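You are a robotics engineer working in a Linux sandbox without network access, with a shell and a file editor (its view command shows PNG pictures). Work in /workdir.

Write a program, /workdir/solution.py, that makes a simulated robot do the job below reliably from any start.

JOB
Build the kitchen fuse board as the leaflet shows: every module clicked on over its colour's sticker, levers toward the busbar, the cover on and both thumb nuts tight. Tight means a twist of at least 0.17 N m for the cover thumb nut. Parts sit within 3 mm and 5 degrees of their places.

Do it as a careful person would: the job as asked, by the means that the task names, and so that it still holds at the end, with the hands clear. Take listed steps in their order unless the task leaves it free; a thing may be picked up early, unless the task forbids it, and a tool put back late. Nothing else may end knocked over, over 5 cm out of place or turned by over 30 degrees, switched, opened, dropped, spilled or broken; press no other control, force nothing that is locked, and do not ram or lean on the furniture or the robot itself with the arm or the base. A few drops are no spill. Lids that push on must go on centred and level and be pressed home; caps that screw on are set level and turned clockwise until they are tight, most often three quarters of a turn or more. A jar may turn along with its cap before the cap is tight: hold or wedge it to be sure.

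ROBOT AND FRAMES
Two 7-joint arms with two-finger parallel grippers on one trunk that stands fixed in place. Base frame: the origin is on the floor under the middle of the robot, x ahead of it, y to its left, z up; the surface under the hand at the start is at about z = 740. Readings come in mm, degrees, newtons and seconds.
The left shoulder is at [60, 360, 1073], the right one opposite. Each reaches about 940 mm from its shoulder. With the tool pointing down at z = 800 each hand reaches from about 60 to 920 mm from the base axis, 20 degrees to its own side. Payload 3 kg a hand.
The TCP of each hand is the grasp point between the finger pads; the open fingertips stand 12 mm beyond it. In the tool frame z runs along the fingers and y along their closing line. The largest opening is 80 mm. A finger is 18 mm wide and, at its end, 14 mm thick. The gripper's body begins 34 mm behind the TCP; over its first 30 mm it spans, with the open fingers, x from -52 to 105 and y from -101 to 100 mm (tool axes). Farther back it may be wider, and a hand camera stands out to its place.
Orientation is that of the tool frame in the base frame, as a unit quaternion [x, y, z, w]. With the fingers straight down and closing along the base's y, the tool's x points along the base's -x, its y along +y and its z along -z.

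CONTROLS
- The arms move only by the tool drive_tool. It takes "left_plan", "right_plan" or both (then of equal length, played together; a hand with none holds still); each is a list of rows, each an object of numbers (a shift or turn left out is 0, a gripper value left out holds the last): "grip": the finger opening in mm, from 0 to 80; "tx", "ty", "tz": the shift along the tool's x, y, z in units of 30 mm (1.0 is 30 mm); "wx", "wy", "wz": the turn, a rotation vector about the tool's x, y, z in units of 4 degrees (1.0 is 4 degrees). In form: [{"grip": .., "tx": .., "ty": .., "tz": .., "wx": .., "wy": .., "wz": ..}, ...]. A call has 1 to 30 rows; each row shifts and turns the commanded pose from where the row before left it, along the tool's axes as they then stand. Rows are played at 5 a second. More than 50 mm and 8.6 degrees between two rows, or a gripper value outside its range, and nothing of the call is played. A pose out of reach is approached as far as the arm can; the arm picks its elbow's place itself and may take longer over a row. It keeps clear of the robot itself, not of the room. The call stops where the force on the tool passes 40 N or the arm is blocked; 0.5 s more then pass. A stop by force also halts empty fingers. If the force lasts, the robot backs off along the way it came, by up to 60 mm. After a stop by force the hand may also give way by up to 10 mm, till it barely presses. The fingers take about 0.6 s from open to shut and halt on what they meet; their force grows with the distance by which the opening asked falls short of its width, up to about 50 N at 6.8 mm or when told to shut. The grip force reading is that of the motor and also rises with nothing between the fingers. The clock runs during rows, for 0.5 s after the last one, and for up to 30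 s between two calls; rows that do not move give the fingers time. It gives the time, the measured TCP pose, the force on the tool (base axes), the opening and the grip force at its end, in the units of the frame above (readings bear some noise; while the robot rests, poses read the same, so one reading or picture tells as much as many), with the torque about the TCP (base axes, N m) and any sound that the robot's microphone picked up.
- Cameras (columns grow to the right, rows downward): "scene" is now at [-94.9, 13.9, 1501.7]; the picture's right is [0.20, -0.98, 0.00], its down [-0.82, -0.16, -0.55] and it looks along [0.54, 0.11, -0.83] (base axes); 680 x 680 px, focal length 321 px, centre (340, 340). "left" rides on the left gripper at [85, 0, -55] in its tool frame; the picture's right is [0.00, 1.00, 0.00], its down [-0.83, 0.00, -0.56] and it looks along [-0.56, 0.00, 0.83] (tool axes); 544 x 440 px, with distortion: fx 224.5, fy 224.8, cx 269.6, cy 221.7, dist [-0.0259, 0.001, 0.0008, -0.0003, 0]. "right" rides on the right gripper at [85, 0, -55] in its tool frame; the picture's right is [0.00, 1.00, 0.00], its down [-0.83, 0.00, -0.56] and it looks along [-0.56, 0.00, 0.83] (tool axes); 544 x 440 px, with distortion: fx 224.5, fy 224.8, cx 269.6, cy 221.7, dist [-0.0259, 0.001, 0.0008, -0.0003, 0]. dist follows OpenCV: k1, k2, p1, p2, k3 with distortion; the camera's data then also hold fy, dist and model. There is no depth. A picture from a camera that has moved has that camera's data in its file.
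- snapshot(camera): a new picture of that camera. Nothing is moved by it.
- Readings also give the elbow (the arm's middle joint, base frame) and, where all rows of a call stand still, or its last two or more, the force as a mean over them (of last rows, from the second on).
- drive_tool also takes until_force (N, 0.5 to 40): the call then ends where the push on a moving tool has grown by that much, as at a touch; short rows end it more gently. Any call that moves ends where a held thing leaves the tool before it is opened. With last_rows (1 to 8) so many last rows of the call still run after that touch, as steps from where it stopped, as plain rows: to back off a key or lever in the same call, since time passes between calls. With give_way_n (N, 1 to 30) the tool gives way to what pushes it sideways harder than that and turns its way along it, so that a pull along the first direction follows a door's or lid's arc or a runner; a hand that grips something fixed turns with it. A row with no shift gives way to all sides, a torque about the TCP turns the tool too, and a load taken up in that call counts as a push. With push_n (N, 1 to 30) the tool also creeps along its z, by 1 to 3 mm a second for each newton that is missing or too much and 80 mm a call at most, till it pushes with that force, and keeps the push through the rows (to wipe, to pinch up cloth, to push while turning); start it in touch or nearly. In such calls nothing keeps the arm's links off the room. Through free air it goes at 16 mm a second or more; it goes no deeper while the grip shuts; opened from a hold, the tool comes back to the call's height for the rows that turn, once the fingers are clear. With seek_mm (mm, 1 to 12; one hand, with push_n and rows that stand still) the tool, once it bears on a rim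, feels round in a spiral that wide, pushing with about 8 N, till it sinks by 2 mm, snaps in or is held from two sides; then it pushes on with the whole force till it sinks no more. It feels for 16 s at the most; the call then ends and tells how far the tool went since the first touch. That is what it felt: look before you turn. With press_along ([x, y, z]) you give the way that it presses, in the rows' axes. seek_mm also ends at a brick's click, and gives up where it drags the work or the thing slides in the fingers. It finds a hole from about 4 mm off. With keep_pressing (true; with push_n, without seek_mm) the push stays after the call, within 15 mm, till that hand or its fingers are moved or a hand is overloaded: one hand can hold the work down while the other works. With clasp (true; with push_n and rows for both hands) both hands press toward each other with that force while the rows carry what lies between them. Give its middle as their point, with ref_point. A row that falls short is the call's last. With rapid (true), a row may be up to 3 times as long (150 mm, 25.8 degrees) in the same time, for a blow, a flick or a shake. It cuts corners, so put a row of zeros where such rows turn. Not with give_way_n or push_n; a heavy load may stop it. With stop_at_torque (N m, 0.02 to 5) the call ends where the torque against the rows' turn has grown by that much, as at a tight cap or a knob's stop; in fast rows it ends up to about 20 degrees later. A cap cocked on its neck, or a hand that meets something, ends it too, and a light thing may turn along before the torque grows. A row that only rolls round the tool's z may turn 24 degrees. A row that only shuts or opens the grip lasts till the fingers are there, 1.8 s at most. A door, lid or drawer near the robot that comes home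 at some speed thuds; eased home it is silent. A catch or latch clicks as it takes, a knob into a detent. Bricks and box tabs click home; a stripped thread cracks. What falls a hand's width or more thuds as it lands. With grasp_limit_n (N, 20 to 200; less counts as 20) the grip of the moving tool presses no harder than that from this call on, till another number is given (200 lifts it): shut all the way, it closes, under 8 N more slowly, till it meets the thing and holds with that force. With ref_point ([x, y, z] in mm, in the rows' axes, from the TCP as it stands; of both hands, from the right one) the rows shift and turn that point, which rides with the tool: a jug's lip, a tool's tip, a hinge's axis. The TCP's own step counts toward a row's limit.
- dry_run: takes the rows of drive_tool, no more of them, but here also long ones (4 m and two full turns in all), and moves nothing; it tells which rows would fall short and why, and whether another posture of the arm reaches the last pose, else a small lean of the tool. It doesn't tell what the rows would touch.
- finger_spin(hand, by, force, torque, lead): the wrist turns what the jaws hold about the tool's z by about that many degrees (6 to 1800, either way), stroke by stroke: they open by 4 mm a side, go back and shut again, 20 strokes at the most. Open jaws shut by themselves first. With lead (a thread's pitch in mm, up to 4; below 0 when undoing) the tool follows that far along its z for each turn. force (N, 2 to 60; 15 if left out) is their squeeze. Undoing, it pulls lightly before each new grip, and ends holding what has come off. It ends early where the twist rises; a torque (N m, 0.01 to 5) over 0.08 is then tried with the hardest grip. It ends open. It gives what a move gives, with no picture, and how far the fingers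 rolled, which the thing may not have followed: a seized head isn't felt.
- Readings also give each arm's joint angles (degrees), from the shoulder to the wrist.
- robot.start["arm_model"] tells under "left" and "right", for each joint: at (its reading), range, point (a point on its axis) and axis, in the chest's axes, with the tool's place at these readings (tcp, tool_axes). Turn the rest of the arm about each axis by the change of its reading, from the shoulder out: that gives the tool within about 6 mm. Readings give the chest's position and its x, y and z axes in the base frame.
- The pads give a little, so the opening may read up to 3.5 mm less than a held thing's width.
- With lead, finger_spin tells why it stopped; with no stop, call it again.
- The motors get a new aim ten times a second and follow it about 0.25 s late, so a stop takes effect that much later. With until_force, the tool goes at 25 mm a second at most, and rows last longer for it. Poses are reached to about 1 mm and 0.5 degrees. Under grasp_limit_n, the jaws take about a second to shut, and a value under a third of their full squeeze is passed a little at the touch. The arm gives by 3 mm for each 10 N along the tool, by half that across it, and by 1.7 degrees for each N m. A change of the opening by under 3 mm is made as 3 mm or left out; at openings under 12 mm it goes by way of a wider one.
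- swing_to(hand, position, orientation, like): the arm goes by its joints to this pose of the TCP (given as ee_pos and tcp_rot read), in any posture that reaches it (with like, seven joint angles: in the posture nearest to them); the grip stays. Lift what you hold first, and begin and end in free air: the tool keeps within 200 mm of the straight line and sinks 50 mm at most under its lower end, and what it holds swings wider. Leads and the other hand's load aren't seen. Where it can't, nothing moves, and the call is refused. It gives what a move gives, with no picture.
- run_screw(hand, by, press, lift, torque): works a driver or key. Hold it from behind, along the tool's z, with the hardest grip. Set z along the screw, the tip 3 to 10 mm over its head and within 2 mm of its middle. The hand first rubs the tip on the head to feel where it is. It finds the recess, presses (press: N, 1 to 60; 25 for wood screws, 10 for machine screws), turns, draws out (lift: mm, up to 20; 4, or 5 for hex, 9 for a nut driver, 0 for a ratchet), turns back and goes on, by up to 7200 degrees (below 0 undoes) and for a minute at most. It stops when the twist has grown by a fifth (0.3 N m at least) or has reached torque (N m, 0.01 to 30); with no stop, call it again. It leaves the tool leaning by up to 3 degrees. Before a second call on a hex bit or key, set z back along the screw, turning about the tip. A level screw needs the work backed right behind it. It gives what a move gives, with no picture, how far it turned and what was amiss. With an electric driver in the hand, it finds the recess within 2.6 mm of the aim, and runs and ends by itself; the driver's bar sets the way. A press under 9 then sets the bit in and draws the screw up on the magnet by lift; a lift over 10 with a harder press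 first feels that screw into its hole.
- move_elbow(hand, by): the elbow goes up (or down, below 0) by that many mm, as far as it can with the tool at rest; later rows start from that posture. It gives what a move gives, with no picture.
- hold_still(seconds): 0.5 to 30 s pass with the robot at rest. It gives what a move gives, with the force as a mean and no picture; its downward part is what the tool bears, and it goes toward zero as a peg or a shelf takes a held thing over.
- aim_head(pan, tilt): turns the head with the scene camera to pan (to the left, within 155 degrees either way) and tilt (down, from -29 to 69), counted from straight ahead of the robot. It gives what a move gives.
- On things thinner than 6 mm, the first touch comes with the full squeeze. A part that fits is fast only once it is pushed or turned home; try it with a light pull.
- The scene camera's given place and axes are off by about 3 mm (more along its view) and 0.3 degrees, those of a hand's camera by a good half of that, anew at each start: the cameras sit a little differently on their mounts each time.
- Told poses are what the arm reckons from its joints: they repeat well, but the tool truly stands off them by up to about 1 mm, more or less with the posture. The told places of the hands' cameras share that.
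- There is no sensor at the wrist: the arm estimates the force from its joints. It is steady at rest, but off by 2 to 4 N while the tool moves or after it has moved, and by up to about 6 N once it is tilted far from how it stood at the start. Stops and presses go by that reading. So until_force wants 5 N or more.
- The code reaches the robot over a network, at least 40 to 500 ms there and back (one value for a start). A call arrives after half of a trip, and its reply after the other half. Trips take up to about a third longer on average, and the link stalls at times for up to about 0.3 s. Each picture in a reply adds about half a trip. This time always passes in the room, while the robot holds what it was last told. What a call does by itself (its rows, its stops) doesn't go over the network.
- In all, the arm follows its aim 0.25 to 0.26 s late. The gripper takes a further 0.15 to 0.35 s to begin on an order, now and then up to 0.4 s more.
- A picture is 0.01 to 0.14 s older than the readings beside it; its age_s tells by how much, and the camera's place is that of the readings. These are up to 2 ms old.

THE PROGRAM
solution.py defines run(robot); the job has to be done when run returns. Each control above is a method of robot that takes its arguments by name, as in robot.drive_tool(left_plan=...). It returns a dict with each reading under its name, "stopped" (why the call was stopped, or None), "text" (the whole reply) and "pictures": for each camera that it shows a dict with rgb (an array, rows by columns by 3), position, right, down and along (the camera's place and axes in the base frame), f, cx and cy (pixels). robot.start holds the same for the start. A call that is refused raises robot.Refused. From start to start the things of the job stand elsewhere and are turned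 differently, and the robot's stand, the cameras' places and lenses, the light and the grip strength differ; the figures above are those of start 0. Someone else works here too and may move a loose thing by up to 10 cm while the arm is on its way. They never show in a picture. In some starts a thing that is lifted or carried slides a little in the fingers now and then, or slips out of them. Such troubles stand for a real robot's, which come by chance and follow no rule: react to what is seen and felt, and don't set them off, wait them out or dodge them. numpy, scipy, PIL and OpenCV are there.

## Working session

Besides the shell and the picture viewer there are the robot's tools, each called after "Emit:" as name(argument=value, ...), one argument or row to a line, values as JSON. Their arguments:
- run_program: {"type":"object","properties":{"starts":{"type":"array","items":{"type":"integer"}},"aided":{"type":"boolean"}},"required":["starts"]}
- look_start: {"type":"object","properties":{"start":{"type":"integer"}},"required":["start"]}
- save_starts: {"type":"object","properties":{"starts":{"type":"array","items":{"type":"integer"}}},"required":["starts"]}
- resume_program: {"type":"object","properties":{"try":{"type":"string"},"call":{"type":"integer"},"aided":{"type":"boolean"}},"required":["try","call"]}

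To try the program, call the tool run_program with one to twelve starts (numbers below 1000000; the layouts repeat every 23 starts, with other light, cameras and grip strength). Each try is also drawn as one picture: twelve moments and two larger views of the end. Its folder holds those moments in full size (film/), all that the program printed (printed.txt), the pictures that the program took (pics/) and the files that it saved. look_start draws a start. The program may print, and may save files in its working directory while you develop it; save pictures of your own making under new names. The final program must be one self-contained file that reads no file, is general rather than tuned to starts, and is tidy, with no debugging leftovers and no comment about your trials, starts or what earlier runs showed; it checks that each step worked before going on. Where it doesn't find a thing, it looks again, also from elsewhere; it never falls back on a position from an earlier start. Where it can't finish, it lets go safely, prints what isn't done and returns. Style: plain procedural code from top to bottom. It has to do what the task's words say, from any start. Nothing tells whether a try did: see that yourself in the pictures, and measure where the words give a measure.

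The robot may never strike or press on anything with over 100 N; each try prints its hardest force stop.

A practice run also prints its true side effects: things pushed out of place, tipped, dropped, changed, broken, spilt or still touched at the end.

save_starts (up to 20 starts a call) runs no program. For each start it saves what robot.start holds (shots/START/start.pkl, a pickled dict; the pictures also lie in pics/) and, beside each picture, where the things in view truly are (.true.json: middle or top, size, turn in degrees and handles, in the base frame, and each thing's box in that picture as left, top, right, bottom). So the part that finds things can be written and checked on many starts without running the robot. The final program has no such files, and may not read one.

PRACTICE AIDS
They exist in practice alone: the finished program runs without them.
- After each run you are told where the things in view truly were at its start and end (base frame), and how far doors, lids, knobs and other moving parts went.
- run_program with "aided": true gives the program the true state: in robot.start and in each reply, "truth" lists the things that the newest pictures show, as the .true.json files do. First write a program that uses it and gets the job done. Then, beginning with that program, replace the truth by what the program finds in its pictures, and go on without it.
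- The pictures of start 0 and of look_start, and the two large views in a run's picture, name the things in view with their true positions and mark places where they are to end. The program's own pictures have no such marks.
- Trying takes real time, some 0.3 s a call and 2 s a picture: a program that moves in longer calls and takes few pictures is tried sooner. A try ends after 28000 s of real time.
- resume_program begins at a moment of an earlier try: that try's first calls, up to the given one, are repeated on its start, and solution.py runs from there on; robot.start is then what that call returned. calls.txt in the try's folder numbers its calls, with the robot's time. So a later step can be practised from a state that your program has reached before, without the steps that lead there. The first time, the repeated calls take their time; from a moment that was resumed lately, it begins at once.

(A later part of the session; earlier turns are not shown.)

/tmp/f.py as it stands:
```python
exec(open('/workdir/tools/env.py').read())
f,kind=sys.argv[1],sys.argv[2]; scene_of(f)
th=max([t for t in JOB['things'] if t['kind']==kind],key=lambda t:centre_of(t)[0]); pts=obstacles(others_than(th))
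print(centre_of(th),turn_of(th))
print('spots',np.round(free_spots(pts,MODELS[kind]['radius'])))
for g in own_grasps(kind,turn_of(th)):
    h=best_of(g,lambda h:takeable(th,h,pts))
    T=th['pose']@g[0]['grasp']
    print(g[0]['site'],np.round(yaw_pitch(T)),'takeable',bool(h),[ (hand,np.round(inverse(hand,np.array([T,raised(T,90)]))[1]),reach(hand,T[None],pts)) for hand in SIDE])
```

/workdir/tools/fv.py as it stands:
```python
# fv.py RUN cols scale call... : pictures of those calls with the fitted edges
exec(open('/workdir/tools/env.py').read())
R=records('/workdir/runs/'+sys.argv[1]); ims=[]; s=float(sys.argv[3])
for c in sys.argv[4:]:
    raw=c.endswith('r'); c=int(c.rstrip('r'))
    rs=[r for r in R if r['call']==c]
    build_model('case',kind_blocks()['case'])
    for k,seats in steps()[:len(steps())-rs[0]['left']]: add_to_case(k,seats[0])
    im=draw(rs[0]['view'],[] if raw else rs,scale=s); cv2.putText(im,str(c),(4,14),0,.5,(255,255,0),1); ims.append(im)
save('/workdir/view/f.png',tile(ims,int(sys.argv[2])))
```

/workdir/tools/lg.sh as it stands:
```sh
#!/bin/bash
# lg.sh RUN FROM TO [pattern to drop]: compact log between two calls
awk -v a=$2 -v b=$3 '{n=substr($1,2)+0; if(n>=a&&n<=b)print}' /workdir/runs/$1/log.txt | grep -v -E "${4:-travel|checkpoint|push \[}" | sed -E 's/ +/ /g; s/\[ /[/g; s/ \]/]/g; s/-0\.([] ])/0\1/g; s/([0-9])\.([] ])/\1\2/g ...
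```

Emit:
run_program(
  starts=[39,40,41,42,43,44,45,59],
)

```text
start 39: the program ran to its end; ended at 1446 s after 1009 calls; force stops 4, the hardest at 42 N; side effects: board stop2 is still touched; picture: runs/017_start39/film.png
truly, at the start (base frame, mm): fuse board case middle [570.0, 25.0, 776.0], turned 179.0 degrees; cable entry grommet middle [273.0, -30.0, 751.0], turned -130.0 degrees; cable entry grommet middle [313.0, 105.0, 751.0], turned -56.0 degrees; cable entry grommet middle [321.0, -246.0, 751.0], turned 35.0 degrees; yellow busbar middle [268.0, 170.0, 753.0], turned 84.0 degrees; fuse board cover middle [570.0, -157.0, 754.0], turned 180.0 degrees; red isolator middle [346.0, -76.0, 777.0], turned 163.0 degrees; yellow safety trip middle [236.0, -116.0, 758.0], turned 167.0 degrees; black hob breaker middle [779.0, -130.0, 777.0], turned 169.0 degrees; purple oven breaker middle [794.0, 24.0, 777.0], turned 167.0 degrees; blue worktop breaker middle [404.0, -82.0, 777.0], turned 176.0 degrees; orange washer breaker middle [745.0, 58.0, 777.0], turned 176.0 degrees; pink fridge breaker middle [843.0, -103.0, 777.0], turned -173.0 degrees; green lighting breaker middle [738.0, -67.0, 777.0], turned 180.0 degrees; blanking module middle [720.0, 279.0, 749.0], turned 4.0 degrees; rail end stop middle [819.0, 149.0, 759.0], turned 163.0 degrees
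truly, at the end (base frame, mm): fuse board case middle [570.0, 25.0, 776.0], turned 179.0 degrees; cable entry grommet middle [516.0, -52.0, 758.0], turned -1.0 degrees; cable entry grommet middle [620.0, -54.0, 758.0], turned 179.0 degrees; cable entry grommet middle [568.0, -54.0, 758.0], turned 179.0 degrees; yellow busbar middle [562.0, 74.0, 757.0], turned 179.0 degrees; fuse board cover middle [570.0, -159.0, 754.0], turned 180.0 degrees; red isolator middle [651.0, 23.0, 783.0], turned 178.0 degrees; yellow safety trip middle [615.0, 24.0, 783.0], turned 179.0 degrees; black hob breaker middle [588.0, 25.0, 783.0], turned 178.0 degrees; purple oven breaker middle [570.0, 25.0, 783.0], turned 178.0 degrees; blue worktop breaker middle [552.0, 25.0, 783.0], turned 179.0 degrees; orange washer breaker middle [534.0, 26.0, 783.0], turned 179.0 degrees; pink fridge breaker middle [516.0, 26.0, 783.0], turned 179.0 degrees; green lighting breaker middle [498.0, 27.0, 783.0], turned 178.0 degrees; blanking module middle [479.0, 28.0, 779.0], turned -1.0 degrees; rail end stop middle [819.0, 149.0, 759.0], turned 163.0 degrees
survey at call 26 missing []
survey at call 308 missing []
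left to do ['end stop', 'end stop', 'cover', 'nut', 'nut']

start 40: the program ran to its end; ended at 1460 s after 1064 calls; force stops 2, the hardest at 43 N; side effects: none; picture: runs/017_start40/film.png
truly, at the start (base frame, mm): fuse board case middle [563.0, 99.0, 776.0], turned 94.0 degrees; cable entry grommet middle [229.0, -155.0, 751.0], turned 104.0 degrees; cable entry grommet middle [373.0, -9.0, 751.0], turned 81.0 degrees; cable entry grommet middle [424.0, -12.0, 751.0], turned 148.0 degrees; yellow busbar middle [433.0, 93.0, 753.0], turned -77.0 degrees; fuse board cover middle [566.0, -155.0, 754.0], turned 178.0 degrees; red isolator middle [321.0, -190.0, 758.0], turned -14.0 degrees; yellow safety trip middle [305.0, -48.0, 758.0], turned 9.0 degrees; black hob breaker middle [792.0, 29.0, 777.0], turned 167.0 degrees; purple oven breaker middle [895.0, -18.0, 777.0], turned -166.0 degrees; blue worktop breaker middle [411.0, -130.0, 777.0], turned -176.0 degrees; orange washer breaker middle [691.0, -10.0, 777.0], turned -161.0 degrees; pink fridge breaker middle [854.0, -24.0, 777.0], turned 180.0 degrees; green lighting breaker middle [722.0, -110.0, 777.0], turned 177.0 degrees; blanking module middle [859.0, -126.0, 773.0], turned -93.0 degrees; rail end stop middle [734.0, 174.0, 759.0], turned 173.0 degrees
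truly, at the end (base frame, mm): fuse board case middle [553.0, 94.0, 776.0], turned 98.0 degrees; cable entry grommet middle [483.0, 32.0, 758.0], turned 98.0 degrees; cable entry grommet middle [468.0, 135.0, 758.0], turned 98.0 degrees; cable entry grommet middle [475.0, 83.0, 758.0], turned -82.0 degrees; fuse board cover middle [553.0, 94.0, 784.0], turned 98.0 degrees; red isolator middle [565.0, 14.0, 784.0], turned 98.0 degrees; yellow safety trip middle [560.0, 51.0, 782.0], turned 98.0 degrees; black hob breaker middle [556.0, 77.0, 782.0], turned 98.0 degrees; purple oven breaker middle [553.0, 94.0, 783.0], turned 98.0 degrees; blue worktop breaker middle [551.0, 112.0, 782.0], turned 98.0 degrees; orange washer breaker middle [548.0, 129.0, 782.0], turned 98.0 degrees; pink fridge breaker middle [546.0, 147.0, 783.0], turned 98.0 degrees; green lighting breaker middle [543.0, 165.0, 783.0], turned 98.0 degrees; blanking module middle [540.0, 182.0, 779.0], turned -82.0 degrees; cover thumb nut middle [512.0, -17.0, 812.0], turned -130.0 degrees; rail end stop middle [539.0, 197.0, 765.0], turned 97.0 degrees
survey at call 26 missing []
left to do []

start 41: the program ran to its end; ended at 1342 s after 979 calls; force stops 1, the hardest at 41 N; side effects: none; picture: runs/017_start41/film.png
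truly, at the start (base frame, mm): fuse board case middle [579.0, 32.0, 776.0], turned -180.0 degrees; cable entry grommet middle [323.0, -23.0, 751.0], turned 148.0 degrees; cable entry grommet middle [419.0, 75.0, 751.0], turned -121.0 degrees; cable entry grommet middle [495.0, 171.0, 751.0], turned 110.0 degrees; yellow busbar middle [296.0, 66.0, 753.0], turned -168.0 degrees; fuse board cover middle [567.0, -165.0, 754.0], turned 180.0 degrees; red isolator middle [350.0, -215.0, 758.0], turned 92.0 degrees; yellow safety trip middle [241.0, -186.0, 758.0], turned 18.0 degrees; black hob breaker middle [784.0, -29.0, 777.0], turned -178.0 degrees; purple oven breaker middle [792.0, 72.0, 777.0], turned 175.0 degrees; blue worktop breaker middle [410.0, -117.0, 777.0], turned -170.0 degrees; orange washer breaker middle [706.0, 187.0, 777.0], turned -167.0 degrees; pink fridge breaker middle [875.0, -16.0, 777.0], turned -165.0 degrees; green lighting breaker middle [737.0, -45.0, 777.0], turned 180.0 degrees; blanking module middle [866.0, -118.0, 749.0], turned 67.0 degrees; rail end stop middle [847.0, 141.0, 759.0], turned 160.0 degrees
truly, at the end (base frame, mm): fuse board case middle [579.0, 32.0, 776.0], turned -180.0 degrees; cable entry grommet middle [579.0, -47.0, 758.0], turned 0.0 degrees; cable entry grommet middle [527.0, -46.0, 758.0], turned 0.0 degrees; cable entry grommet middle [631.0, -46.0, 758.0], turned 0.0 degrees; yellow busbar middle [569.0, 81.0, 757.0], turned -180.0 degrees; fuse board cover middle [567.0, -165.0, 754.0], turned 180.0 degrees; red isolator middle [660.0, 33.0, 783.0], turned -180.0 degrees; yellow safety trip middle [624.0, 32.0, 783.0], turned -180.0 degrees; black hob breaker middle [597.0, 32.0, 783.0], turned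 -180.0 degrees; purple oven breaker middle [579.0, 32.0, 783.0], turned -180.0 degrees; blue worktop breaker middle [561.0, 32.0, 783.0], turned -180.0 degrees; orange washer breaker middle [543.0, 32.0, 783.0], turned -180.0 degrees; pink fridge breaker middle [525.0, 32.0, 783.0], turned -180.0 degrees; green lighting breaker middle [727.0, -51.0, 766.0], turned 177.0 degrees; blanking module middle [866.0, -118.0, 749.0], turned 67.0 degrees; rail end stop middle [847.0, 141.0, 759.0], turned 160.0 degrees
survey at call 26 missing ['yellow module']
yellow module NO PLAN
survey at call 507 missing []
lost green module at call 805
survey at call 834 missing []
green module NO PLAN
survey at call 863 missing []
green module NO PLAN
survey at call 892 missing []
green module NO PLAN
survey at call 921 missing []
green module NO PLAN
survey at call 950 missing []
green module NO PLAN
survey at call 979 missing []
left to do ['green module', 'white module', 'end stop', 'end stop', 'cover', 'nut', 'nut']

start 42: the program ran to its end; ended at 1245 s after 937 calls; force stops 1, the hardest at 42 N; side effects: none; picture: runs/017_start42/film.png
truly, at the start (base frame, mm): fuse board case middle [575.0, -77.0, 776.0], turned -179.0 degrees; cable entry grommet middle [354.0, -62.0, 751.0], turned 164.0 degrees; cable entry grommet middle [313.0, 39.0, 751.0], turned -89.0 degrees; cable entry grommet middle [402.0, 20.0, 751.0], turned 75.0 degrees; yellow busbar middle [310.0, -280.0, 753.0], turned -4.0 degrees; fuse board cover middle [564.0, -259.0, 754.0], turned 178.0 degrees; red isolator middle [355.0, -199.0, 777.0], turned 173.0 degrees; yellow safety trip middle [265.0, -184.0, 758.0], turned -2.0 degrees; black hob breaker middle [767.0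, -254.0, 777.0], turned 178.0 degrees; purple oven breaker middle [897.0, -133.0, 777.0], turned 176.0 degrees; blue worktop breaker middle [411.0, -211.0, 777.0], turned 179.0 degrees; orange washer breaker middle [738.0, -47.0, 777.0], turned -176.0 degrees; pink fridge breaker middle [784.0, -54.0, 777.0], turned -176.0 degrees; green lighting breaker middle [751.0, -151.0, 777.0], turned -177.0 degrees; blanking module middle [858.0, -301.0, 749.0], turned -109.0 degrees; rail end stop middle [763.0, 39.0, 759.0], turned -179.0 degrees
truly, at the end (base frame, mm): fuse board case middle [572.0, -76.0, 776.0], turned -180.0 degrees; cable entry grommet middle [573.0, -155.0, 758.0], turned 0.0 degrees; cable entry grommet middle [625.0, -155.0, 758.0], turned 0.0 degrees; cable entry grommet middle [521.0, -155.0, 758.0], turned -180.0 degrees; yellow busbar middle [562.0, -28.0, 757.0], turned -180.0 degrees; fuse board cover middle [564.0, -259.0, 754.0], turned 178.0 degrees; red isolator middle [653.0, -76.0, 783.0], turned -179.0 degrees; yellow safety trip middle [617.0, -76.0, 783.0], turned -180.0 degrees; black hob breaker middle [590.0, -76.0, 783.0], turned -180.0 degrees; purple oven breaker middle [572.0, -76.0, 783.0], turned -180.0 degrees; blue worktop breaker middle [554.0, -76.0, 783.0], turned -180.0 degrees; orange washer breaker middle [536.0, -76.0, 783.0], turned -180.0 degrees; pink fridge breaker middle [518.0, -77.0, 783.0], turned -180.0 degrees; green lighting breaker middle [500.0, -77.0, 783.0], turned -180.0 degrees; blanking module middle [858.0, -301.0, 749.0], turned -109.0 degrees; rail end stop middle [763.0, 39.0, 759.0], turned -179.0 degrees
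survey at call 26 missing []
survey at call 447 missing []
white module NO PLAN
survey at call 790 missing []
white module NO PLAN
survey at call 819 missing []
white module NO PLAN
survey at call 848 missing []
white module NO PLAN
survey at call 877 missing []
white module NO PLAN
survey at call 906 missing []
white module NO PLAN
survey at call 935 missing []
left to do ['white module', 'end stop', 'end stop', 'cover', 'nut', 'nut']

start 43: the program ran to its end; ended at 1987 s after 1237 calls; force stops 1, the hardest at 40 N; side effects: board nut2 is still touched; picture: runs/017_start43/film.png
truly, at the start (base frame, mm): fuse board case middle [572.0, 22.0, 776.0], turned -175.0 degrees; cable entry grommet middle [310.0, -39.0, 751.0], turned 144.0 degrees; cable entry grommet middle [382.0, -8.0, 751.0], turned -27.0 degrees; cable entry grommet middle [220.0, -84.0, 751.0], turned -50.0 degrees; yellow busbar middle [497.0, 220.0, 753.0], turned -36.0 degrees; fuse board cover middle [577.0, -201.0, 754.0], turned 174.0 degrees; red isolator middle [315.0, -144.0, 758.0], turned -135.0 degrees; yellow safety trip middle [265.0, -268.0, 758.0], turned 166.0 degrees; black hob breaker middle [779.0, -40.0, 777.0], turned 168.0 degrees; purple oven breaker middle [883.0, -87.0, 777.0], turned -164.0 degrees; blue worktop breaker middle [400.0, -221.0, 777.0], turned 172.0 degrees; orange washer breaker middle [738.0, 82.0, 777.0], turned 172.0 degrees; pink fridge breaker middle [835.0, -95.0, 777.0], turned 180.0 degrees; green lighting breaker middle [754.0, -157.0, 777.0], turned 179.0 degrees; blanking module middle [868.0, -226.0, 749.0], turned 87.0 degrees; rail end stop middle [795.0, 116.0, 759.0], turned -156.0 degrees
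truly, at the end (base frame, mm): fuse board case middle [540.0, -6.0, 776.0], turned 173.0 degrees; cable entry grommet middle [583.0, -91.0, 758.0], turned -7.0 degrees; cable entry grommet middle [531.0, -84.0, 758.0], turned 173.0 degrees; cable entry grommet middle [480.0, -78.0, 761.0], turned -6.0 degrees; fuse board cover middle [541.0, -6.0, 784.0], turned 173.0 degrees; red isolator middle [621.0, -16.0, 784.0], turned 174.0 degrees; yellow safety trip middle [584.0, -11.0, 782.0], turned 173.0 degrees; black hob breaker middle [558.0, -8.0, 782.0], turned 173.0 degrees; purple oven breaker middle [540.0, -6.0, 783.0], turned 173.0 degrees; blue worktop breaker middle [522.0, -4.0, 783.0], turned 173.0 degrees; orange washer breaker middle [505.0, -2.0, 783.0], turned 173.0 degrees; pink fridge breaker middle [487.0, 0.0, 783.0], turned 173.0 degrees; green lighting breaker middle [469.0, 3.0, 783.0], turned 173.0 degrees; blanking module middle [451.0, 5.0, 779.0], turned -7.0 degrees; cover thumb nut middle [637.0, -74.0, 812.0], turned 82.0 degrees; cover thumb nut middle [461.0, 69.0, 891.0], turned -136.0 degrees
survey at call 26 missing []
grommet NO PLAN
survey at call 159 missing []
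survey at call 250 missing []
survey at call 485 missing []
left to do ['nut']

start 44: the program ran to its end; ended at 478 s after 351 calls; force stops 1, the hardest at 40 N; side effects: board earth is still touched; picture: runs/017_start44/film.png
truly, at the start (base frame, mm): fuse board case middle [620.0, -15.0, 776.0], turned 180.0 degrees; cable entry grommet middle [373.0, -184.0, 751.0], turned -140.0 degrees; cable entry grommet middle [491.0, 134.0, 751.0], turned 139.0 degrees; cable entry grommet middle [338.0, 147.0, 751.0], turned -131.0 degrees; yellow busbar middle [589.0, 167.0, 753.0], turned -139.0 degrees; fuse board cover middle [636.0, -211.0, 754.0], turned -178.0 degrees; red isolator middle [344.0, -105.0, 777.0], turned -177.0 degrees; yellow safety trip middle [301.0, -293.0, 758.0], turned -12.0 degrees; black hob breaker middle [835.0, -42.0, 777.0], turned 175.0 degrees; purple oven breaker middle [825.0, -146.0, 777.0], turned -172.0 degrees; blue worktop breaker middle [451.0, -103.0, 777.0], turned 158.0 degrees; orange washer breaker middle [772.0, 2.0, 777.0], turned 180.0 degrees; pink fridge breaker middle [895.0, -176.0, 777.0], turned 152.0 degrees; green lighting breaker middle [787.0, -95.0, 777.0], turned 180.0 degrees; blanking module middle [713.0, 169.0, 749.0], turned 73.0 degrees; rail end stop middle [821.0, 98.0, 759.0], turned -161.0 degrees
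truly, at the end (base frame, mm): fuse board case middle [620.0, -15.0, 776.0], turned 180.0 degrees; cable entry grommet middle [568.0, -94.0, 758.0], turned 0.0 degrees; cable entry grommet middle [672.0, -94.0, 758.0], turned 0.0 degrees; cable entry grommet middle [620.0, -94.0, 758.0], turned 0.0 degrees; yellow busbar middle [611.0, 33.0, 757.0], turned 180.0 degrees; fuse board cover middle [636.0, -211.0, 754.0], turned -178.0 degrees; red isolator middle [344.0, -105.0, 777.0], turned -177.0 degrees; yellow safety trip middle [301.0, -293.0, 758.0], turned -12.0 degrees; black hob breaker middle [835.0, -42.0, 777.0], turned 175.0 degrees; blue worktop breaker middle [451.0, -103.0, 777.0], turned 158.0 degrees; orange washer breaker middle [772.0, 2.0, 777.0], turned 180.0 degrees; pink fridge breaker middle [895.0, -176.0, 777.0], turned 152.0 degrees; green lighting breaker middle [787.0, -95.0, 777.0], turned 180.0 degrees; blanking module middle [713.0, 169.0, 749.0], turned 73.0 degrees; rail end stop middle [821.0, 98.0, 759.0], turned -161.0 degrees; cover thumb nut middle [400.0, -7.0, 748.0], turned -103.0 degrees
survey at call 26 missing []
left to do ['earth bar', 'red module', 'yellow module', 'dark module', 'purple module', 'blue module', 'orange module', 'pink module', 'green module', 'white module', 'end stop', 'end stop', 'cover', 'nut', 'nut']

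start 45: the program ran to its end; ended at 1464 s after 1129 calls; force stops 1, the hardest at 40 N; side effects: none; picture: runs/017_start45/film.png
truly, at the start (base frame, mm): fuse board case middle [519.0, 34.0, 776.0], turned -175.0 degrees; cable entry grommet middle [368.0, -237.0, 751.0], turned 153.0 degrees; cable entry grommet middle [334.0, 120.0, 751.0], turned 142.0 degrees; cable entry grommet middle [364.0, -177.0, 751.0], turned -96.0 degrees; yellow busbar middle [359.0, 243.0, 753.0], turned -33.0 degrees; fuse board cover middle [585.0, -166.0, 754.0], turned -178.0 degrees; red isolator middle [274.0, -210.0, 758.0], turned -144.0 degrees; yellow safety trip middle [252.0, 112.0, 758.0], turned -82.0 degrees; black hob breaker middle [791.0, -55.0, 777.0], turned 164.0 degrees; purple oven breaker middle [900.0, -66.0, 777.0], turned -179.0 degrees; blue worktop breaker middle [432.0, -116.0, 777.0], turned 179.0 degrees; orange washer breaker middle [689.0, 182.0, 777.0], turned 167.0 degrees; pink fridge breaker middle [842.0, -81.0, 777.0], turned 171.0 degrees; green lighting breaker middle [713.0, 25.0, 777.0], turned 171.0 degrees; blanking module middle [813.0, 216.0, 749.0], turned -127.0 degrees; rail end stop middle [750.0, -10.0, 759.0], turned 176.0 degrees
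truly, at the end (base frame, mm): fuse board case middle [519.0, 34.0, 776.0], turned -175.0 degrees; cable entry grommet middle [473.0, -49.0, 758.0], turned 5.0 degrees; cable entry grommet middle [525.0, -44.0, 758.0], turned 5.0 degrees; cable entry grommet middle [577.0, -40.0, 758.0], turned 5.0 degrees; fuse board cover middle [519.0, 34.0, 784.0], turned -175.0 degrees; red isolator middle [599.0, 40.0, 784.0], turned -177.0 degrees; yellow safety trip middle [563.0, 37.0, 782.0], turned -176.0 degrees; black hob breaker middle [536.0, 35.0, 782.0], turned -176.0 degrees; purple oven breaker middle [519.0, 34.0, 783.0], turned -175.0 degrees; blue worktop breaker middle [501.0, 32.0, 782.0], turned -175.0 degrees; orange washer breaker middle [483.0, 31.0, 782.0], turned -175.0 degrees; pink fridge breaker middle [465.0, 29.0, 782.0], turned -175.0 degrees; green lighting breaker middle [448.0, 28.0, 783.0], turned -175.0 degrees; blanking module middle [430.0, 27.0, 779.0], turned 5.0 degrees; cover thumb nut middle [627.0, -14.0, 812.0], turned 151.0 degrees; rail end stop middle [415.0, 25.0, 765.0], turned 4.0 degrees
survey at call 26 missing []
survey at call 118 missing []
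left to do []

start 59: the program ran to its end; ended at 1435 s after 803 calls; force stops 2, the hardest at 42 N; side effects: none; picture: runs/017_start59/film.png
truly, at the start (base frame, mm): fuse board case middle [570.0, 85.0, 776.0], turned 180.0 degrees; cable entry grommet middle [361.0, -4.0, 751.0], turned -73.0 degrees; cable entry grommet middle [682.0, 224.0, 751.0], turned -16.0 degrees; cable entry grommet middle [387.0, -134.0, 751.0], turned -9.0 degrees; yellow busbar middle [250.0, 254.0, 753.0], turned 62.0 degrees; fuse board cover middle [579.0, -103.0, 754.0], turned 175.0 degrees; red isolator middle [418.0, 272.0, 758.0], turned 88.0 degrees; yellow safety trip middle [244.0, 7.0, 758.0], turned 155.0 degrees; black hob breaker middle [788.0, 106.0, 777.0], turned -164.0 degrees; purple oven breaker middle [905.0, -35.0, 777.0], turned 165.0 degrees; blue worktop breaker middle [414.0, -48.0, 777.0], turned -172.0 degrees; orange washer breaker middle [740.0, 190.0, 777.0], turned 177.0 degrees; pink fridge breaker middle [850.0, 8.0, 777.0], turned 178.0 degrees; green lighting breaker middle [749.0, 9.0, 777.0], turned -178.0 degrees; blanking module middle [781.0, -119.0, 749.0], turned 142.0 degrees; rail end stop middle [825.0, 203.0, 759.0], turned -172.0 degrees
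truly, at the end (base frame, mm): fuse board case middle [569.0, 85.0, 776.0], turned 180.0 degrees; cable entry grommet middle [569.0, 7.0, 758.0], turned 180.0 degrees; cable entry grommet middle [621.0, 6.0, 758.0], turned 0.0 degrees; cable entry grommet middle [518.0, 7.0, 758.0], turned 180.0 degrees; yellow busbar middle [560.0, 134.0, 757.0], turned 180.0 degrees; fuse board cover middle [579.0, -103.0, 754.0], turned 175.0 degrees; red isolator middle [650.0, 85.0, 783.0], turned 180.0 degrees; yellow safety trip middle [614.0, 85.0, 783.0], turned 180.0 degrees; black hob breaker middle [587.0, 85.0, 783.0], turned 180.0 degrees; purple oven breaker middle [905.0, -35.0, 777.0], turned 165.0 degrees; blue worktop breaker middle [414.0, -48.0, 777.0], turned -172.0 degrees; orange washer breaker middle [740.0, 190.0, 777.0], turned 177.0 degrees; pink fridge breaker middle [850.0, 8.0, 777.0], turned 178.0 degrees; green lighting breaker middle [749.0, 9.0, 777.0], turned -178.0 degrees; blanking module middle [781.0, -119.0, 749.0], turned 142.0 degrees; rail end stop middle [825.0, 203.0, 759.0], turned -172.0 degrees
survey at call 26 missing []
survey at call 170 missing []
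survey at call 389 missing []
purple module NO PLAN
survey at call 656 missing []
purple module NO PLAN
survey at call 685 missing []
purple module NO PLAN
survey at call 714 missing []
purple module NO PLAN
survey at call 743 missing []
purple module NO PLAN
survey at call 772 missing []
purple module NO PLAN
survey at call 801 missing []
left to do ['purple module', 'blue module', 'orange module', 'pink module', 'green module', 'white module', 'end stop', 'end stop', 'cover', 'nut', 'nut']
```

```bash
cd /workdir
n=$(grep "===  cover" runs/017_start40/log.txt | head -1 | cut -d' ' -f1 | tr -d '['); W=260 tools/lg.sh 017_start40 $n 1300 "travel|checkpoint|push \[|fit seen"; awk '$1>=1000' runs/017_start40/trace.txt | sed -E 's/ +/ /g' | grep -B6 -A3 finge | cut -c1-130
```

```text
[941] fit case case shift [0.5 0.1 -0.2] turn [0.1 0 0.4] sharp 0.48 n 822 
[941] fit after end stop shift [0.1 -0.2 -0.5] turn [-0.8 -0.3 -0.6] sharp 0.42 n 91 
[941] seated [0.4 0.2 -0.5] [0.3 -0.8 -0.6]
[941] === cover [566.5 -154.6 756] left site 2 [112.3 0 26.5] y-92 p0 > y180 p0 slack 14 worth 22 to [770 150]
[955] gripped 24.8 of 25.400000000000006 off [-0.1 -0.3 0]
[959] fit load cover shift [1.1 0.1 2.6] turn [0.5 0.1 -0.3] sharp 0.52 n 194 [0.28, 0.52, 0.47, 0.32]
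[963] set down at -0.6 over table 15.297410468319526 60.50340727852688
[965] === cover [769.3 150.2 754.1] left site 0 [0 51.5 36] y-90 p0 > y-86 p0 slack 14 worth 13 SEAT
[977] gripped 56.4 of 57.0 off [-0.4 -0.3 -0.8]
[981] fit load cover shift [-0.2 0.1 0.2] turn [0.1 -0.2 0.1] sharp 0.54 n 307 [0.54, 0.54, 0.5, 0.48]
[981] fit case case shift [0.2 2 -1.1] turn [0.1 -0.1 0] sharp 0.61 n 454 
[987] fit load cover shift [0 0 0] turn [0 0 0] sharp 0.65 n 259 [0.65, 0.65, 0.61, 0.65]
[987] fit case case shift [0 -0.4 -1.3] turn [-0.1 0 -0.2] sharp 0.60 n 324 
[993] ## lowered off [0.3 0.6 18.7] turn [-0.5 0.2 0] F [-1.6 -0.2 -5.5] op 56.4
[996] fit case case shift [0 -0.1 -1.3] turn [0 -0.1 0.1] sharp 0.32 n 2123 
[996] fit after cover shift [-0.3 0.9 0.9] turn [0.1 -0.1 0.1] sharp 0.67 n 345 
[996] seated [1 0.2 0.9] [-0.1 -0.1 0.1]
[996] === nut [349.5 144.3 748.6] right site 0 [0 0 14.5] y-30 p0 > y64 p0 slack 14 worth 17 SEAT
[1010] gripped 25.2 of 24.0 off [0 0 0]
[1014] fit load nut shift [0.5 0 0] turn [0 0 0] sharp 0.48 n 69 [0.48, 0.37, 0.45, 0.5]
[1014] fit case case shift [0.2 1.5 0.8] turn [0.1 -0.2 -0.1] sharp 0.55 n 844 
[1021] fit load nut shift [0.3 0 -0.2] turn [0 0 0] sharp 0.50 n 69 [0.5, 0.37, 0.35, 0.48]
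[1021] fit case case shift [0.1 0 0.2] turn [-0.2 -0.1 0.1] sharp 0.54 n 585 
[1026] ## lowered off [-1.1 0.4 6.5] turn [0.4 0.1 0] F [-1.8 4.5 2.3] op 25.2
[1027] ! finger_spin ['heard: pop', 'fingers rolled: 160.0', 'strokes: 3', 'stopped: it has come off its thread and is still held']
[1027] spun [513.5 -13.9 820.6] (np.float64(-104.79364036651006), np.float64(-0.4332015410677296))
[1030] fit case case shift [0.5 -0.6 -0.6] turn [-0.4 -0.4 0.1] sharp 0.50 n 534 
[1030] fit after nut shift [0.1 1.1 0.5] turn [0.4 1.3 0] sharp 0.11 n 72 
[1030] seated [1.1 0 0.6] [1.3 -0.5 0]
[1030] === nut [322.2 66.9 748.6] right site 0 [0 0 14.5] y90 p0 > y-41 p0 slack 14 worth 17 SEAT
[1042] gripped 24.1 of 24.0 off [-0.1 0.3 0.4]
[1046] fit load nut shift [0.9 0 0] turn [0 0 0] sharp 0.38 n 68 [0.38, 0.37, 0.34, 0.39]
[1046] fit case case shift [0.4 0 0.1] turn [-0.1 -0.5 0] sharp 0.54 n 1271 
[1053] fit load nut shift [0.5 0 -0.3] turn [0 0 0] sharp 0.39 n 68 [0.39, 0.37, 0.34, 0.37]
[1053] fit case case shift [-0.4 0 -0.7] turn [0 -0.2 -0.1] sharp 0.48 n 852 
[1058] ## lowered off [0.7 0.7 7.3] turn [-0.2 0.3 -0.5] F [0.8 0.6 2] op 24.1
[1059] ! {'push_n': 9, 'seek_mm': 3} ['the right tool went since the first touch: [-3.7, -1.1, -0.4]', 'it sank and bears again, or is held from two sides']
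[1059] ## sought off [-0.2 4.3 7.2] turn [-0.3 0.5 -0.4] F [-1.4 1.3 1.2] op 24.1
[1060] ! finger_spin ['heard: pop', 'fingers rolled: 0.0', 'strokes: 1', 'stopped: it has come off its thread and is still held']
[1060] spun [603.3 198 824.1] (np.float64(140.0136260769939), np.float64(0.7634259090183612))
[1063] fit case case shift [-1.2 -1.7 -1.1] turn [-0.1 0 0.8] sharp 0.19 n 870 
[1063] fit after nut shift [0.2 -0.1 -0.2] turn [0 0.2 0] sharp 0.18 n 63 
[1063] seated [0 0.3 -0.2] [-0.2 -0.1 0]
1020 drive r [-103.8 56. 91.5] [63.5 -0.1] F [0.5 2.1 0.5] T [ -1. -13. -25.] op 25.2 
1022 drive r [-102.8 55.8 91.2] [64. -0.] F [ 0.8 1.2 -0.6] T [ -5. 1. -32.] op 25.2 
1023 drive r [-103.8 56.3 91.1] [64. -0.1] F [ 0.5 1.5 -0.5] T [ -3. -14. -27.] op 25.2 
1024 drive r [-103.1 55.1 91.2] [64. 0.5] F [ 0.4 2.5 -0.4] T [-25. -25. -23.] op 25.2 
1025 drive r [-103.8 56.3 91.3] [64. 0.] F [-0.6 2.7 -0.2] T [-20. -24. -17.] op 25.2 
1026 drive r [-104.5 56.2 79.5] [63.9 0.4] F [-1.8 4.5 2.3] T [-4. -4. -6.] op 25.2 STOP 
1027 finge r [-109.7 57.8 80.6] [-104.8 -0.4] F [0.3 1.1 0.2] T [ -2. -8. -19.] op 25.2 STOP ['heard: pop']
1028 drive r [-109.7 57.8 80.6] [-104.8 -0.4] F [0.2 1.4 0.2] T [ -5. -8. -20.] op 32.3 
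1029 drive r [-109.7 58.1 125.2] [-104.8 -0.4] F [ 0.2 0.9 -2.1] T [ 5. -19. -13.] op 32.3 
1031 drive r [-108.8 58.6 125.3] [-104.8 -0.4] F [-0. 1.1 -1.5] T [ -2. -22. -23.] op 38.1 
--
1054 drive r [103. -56.5 89. ] [-41. 0.1] F [-0.8 1. 1.4] T [ 3. -41. -7.] op 24.1 
1055 drive r [102.9 -56.5 90.2] [-41. 0.1] F [-0.4 0.9 1.9] T [ 2. -30. -11.] op 24.1 
1056 drive r [103.8 -56.3 89.7] [-41. -0.1] F [-0. 0.8 1.6] T [ 1. -20. -5.] op 24.1 
1057 drive r [103.6 -57.1 89.8] [-41. -0.] F [1. 0.5 0.7] T [-10. -9. -3.] op 24.1 
1058 drive r [104. -55.8 78.9] [-41.5 -0.5] F [0.8 0.6 2. ] T [ 12. -25. -2.] op 24.1 STOP 
1059 drive r [103.1 -52.3 78.8] [-41.4 -0.6] F [-1.4 1.3 1.2] T [ 1. -54. -22.] op 24.1 STOP 
1060 finge r [ 96.1 -46. 84.1] [140. 0.8] F [-0.3 -0.8 -0.4] T [ 18. -26. -16.] op 24.1 STOP ['heard: pop']
1061 drive r [ 96.1 -46. 84.2] [140. 0.8] F [-0.3 -0.8 -0.3] T [ 17. -26. -17.] op 32.0 
1062 drive r [ 96.1 -45.5 129.6] [140. 0.8] F [ 0.2 1.4 -0.2] T [ -5. -18. -24.] op 32.0 
```

```bash
cd /workdir && ls && ls src exp tools && wc -l src/* && cat build.sh && cat exp/dev.py
```

```text
__pycache__
build.sh
exp
pics
runs
shots
solution.py
src
start0
tools
view
exp:
dev.py
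e1.py
e10.py
e11.py
e12.py
e2.py
e3.py
e4.py
e5.py
e6.py
e7.py
e8.py
e9.py
lib0.py

src:
00_head.py
10_geometry.py
20_models.py
30_vision.py
35_search.py
40_arm.py
50_obstacles.py
60_plan.py
70_survey.py
80_handle.py
85_insert.py
90_run.py

tools:
cam.py
close.py
crop.py
d.py
edit.py
env.py
fit.py
fv.py
lg.sh
list.py
mcase.py
mfinger.py
mont.py
mparts.py
refine.py
tplan.py
tsearch.py
why.py
zoom.py
   60 src/00_head.py
   39 src/10_geometry.py
  167 src/20_models.py
  163 src/30_vision.py
  254 src/35_search.py
  187 src/40_arm.py
  126 src/50_obstacles.py
  235 src/60_plan.py
  100 src/70_survey.py
   92 src/80_handle.py
  138 src/85_insert.py
   48 src/90_run.py
 1609 total
#!/bin/bash
# ./build.sh [exp files]   dev build;  RES=runs/x/stateNNNN.pkl ./build.sh ... embeds a state;  ./build.sh final
cd /workdir
if [ "$1" = final ]; then cat src/*.py | python tools/strip.py > solution.py
else cat src/*.py exp/dev.py > solution.py; for f in "$@"; do cat exp/$f.py >> solution.py; done
  if [ -n "$RES" ]; then python -c "import base64,zlib;print('RESUME =',base64.b64encode(zlib.compress(open('$RES','rb').read())))" >> solution.py; fi
fi
python -m py_compile solution.py; python -m pyflakes solution.py 2>/dev/null

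import json, pickle, time, os
np.set_printoptions(precision=1, suppress=True, linewidth=250)
JOB['calls'] = 0
LOG = open('log.txt', 'w') if os.environ.get('OFFLINE') is None else None
RESUME = None
def note(*a):
    s = '[%d %.0fs] ' % (JOB['calls'], JOB.get('reply', {}).get('t', 0)) + ' '.join(str(x) for x in a)
    if LOG: LOG.write(s + '\n'); LOG.flush()
    else: print(s)
def extra():
    r = JOB['reply']
    return [l[:260] for l in r['text'].split('\n') if l and not l.startswith(('left_', 'right_', 'chest', 'head', 't:', 'left joints', 'right joints', 'stops so far'))]
def log_call(control, arguments):
    JOB['calls'] += 1
    ex = extra()
    if LOG:
        h = JOB['hand']; t = tool_now(h); C = JOB['case']['pose'] if JOB.get('case') else np.eye(4)
        with open('trace.txt', 'a') as f:
            f.write('%d %s %s %s %s F %s T %s op %s %s %s\n' % (JOB['calls'], control[:5], h[0], (np.linalg.inv(C) @ t)[:3, 3], np.round(yaw_pitch(t), 1), force_now(h) @ C[:3, :3],
                    (100 * np.array(JOB['reply'][h + '_wrist_torque']) @ C[:3, :3]).round(), opening(h), 'STOP' if JOB['reply']['stopped'] else '', [l for l in ex if l.startswith('heard')] or ''))
    ex = [l.split('; the commanded')[0] for l in ex if 'changed by as much as was asked' not in l]
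    if ex: note('   !', control, {k: v for k, v in arguments.items() if k in ('until_force', 'push_n', 'seek_mm')} or '', ex)
def shot(name, view, things, others=()):
    s = 2
    im = cv2.resize((255 * (view['image'][:400] / 255) ** .75).astype(np.uint8), None, fx=s, fy=s, interpolation=cv2.INTER_CUBIC)
    for k, t in enumerate(things):
        P = apply(t['pose'], MODELS[t['kind']]['edges'])
        for q in (project(view, P[showing_edges(view, t, others)])[0] + .5) * s - .5:
            cv2.circle(im, (int(q[0] * 16), int(q[1] * 16)), 10, ((255, 0, 0), (0, 255, 255))[k % 2], -1, cv2.LINE_AA, 4)
    cv2.imwrite('v%04d_%s.jpg' % (JOB['calls'], name), im[:, :, ::-1])
def log_fit(tag, view, start, fitted, around, colour):
    ax = view['tool'][:3, :3] if tag == 'load' else np.eye(3)
    note('  fit', tag, start['kind'], 'shift', (centre_of(fitted) - centre_of(start)) @ ax, 'turn', rotation_vector(fitted['pose'] @ np.linalg.inv(start['pose'])) @ ax,
         'sharp %.2f n %d' % (fitted['sharpness'], fitted['samples']), np.round(colour, 2).tolist() or '')
    cv2.imwrite('i%04d.png' % JOB['calls'], view['image'][:, :, ::-1])
    with open('fits.pkl', 'ab') as f:
        pickle.dump({'call': JOB['calls'], 'tag': tag, 'kind': start['kind'], 'start': start['pose'], 'pose': fitted['pose'], 'left': len(JOB['to do']),
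                     'view': {k: view[k] for k in ('focal', 'centre', 'hand', 'gap', 'tool', 'camera')}, 'around': [{'kind': t['kind'], 'pose': t['pose']} for t in around]}, f)
def log_survey():
    JOB.pop('debug', None)
    note('survey:', '; '.join('%s %s %s %.2f' % (t['kind'], centre_of(t)[:2].round().astype(int), 'up' if turn_of(t) in UPRIGHT else turn_of(t), t['merit']) for t in JOB['things']))
    missing = [k for k, _ in JOB['to do']]
    for t in JOB['things']:
        if t['kind'] in missing: missing.remove(t['kind'])
    print('survey at call', JOB['calls'], 'missing', missing)
def log_choice(kind, choice):
    if not choice: note('=== ', kind, 'NO PLAN'); print(kind, 'NO PLAN'); return
    th, o = choice; a = yaw_pitch(th['pose'] @ o['grasp']); b = yaw_pitch(o['goal'] @ o['grasp'])
    note('=== ', kind, centre_of(th), '%s site %d %s y%d p%d > y%d p%d slack %d worth %.0f' % (o['hand'], o['site'], o['grasp'][:3, 3].round(1), *np.round(a), *np.round(b), o['gap'] - o['width'], o['worth']), 'SEAT' if 'seat' in o else 'to %s' % o['goal'][:2, 3])
def checkpoint():
    state = {k: v for k, v in JOB.items() if k not in ('robot', 'reply')}
    pickle.dump(state, open('state%04d.pkl' % JOB['calls'], 'wb'))
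    note('checkpoint', JOB['to do'][0][0] if JOB['to do'] else '', 'cpu %.0f' % time.process_time())
def resumed(robot):
    if RESUME is None: return False
    import base64, zlib
    JOB.update(pickle.loads(zlib.decompress(base64.b64decode(RESUME))), robot=robot, reply=robot.start)
    for kind, blocks in kind_blocks().items(): build_model(kind, blocks)
    done = steps()[:len(steps()) - len(JOB['to do'])]
    for kind, seats in done: add_to_case(kind, seats[0])
    JOB['to do'] = steps()[len(done):]
    return True
def rep(tag, goal=None):
    h = JOB['hand']; r = JOB['reply']; t = tool_now(h); C = JOB['case']['pose'][:3, :3]
    note('##', tag, 'off', (t[:3, 3] - goal[:3, 3]) @ C, 'turn', rotation_vector(t @ np.linalg.inv(goal)) @ C, 'F', np.array(r[h + '_contact_force']) @ C, 'op', r[h + '_opening'])
SHOTS = []
def log_look(p, hand):
    JOB['calls'] += 1
    if not JOB['tints']:
        SHOTS.append(dict(p, hand=hand, tcp=JOB['reply'][hand + '_ee_pos'], gap=opening(hand)))
        if len(SHOTS) == 2 * len(SURVEY):
            pickle.dump(SHOTS, open('survey.pkl', 'wb')); SHOTS.clear()
```

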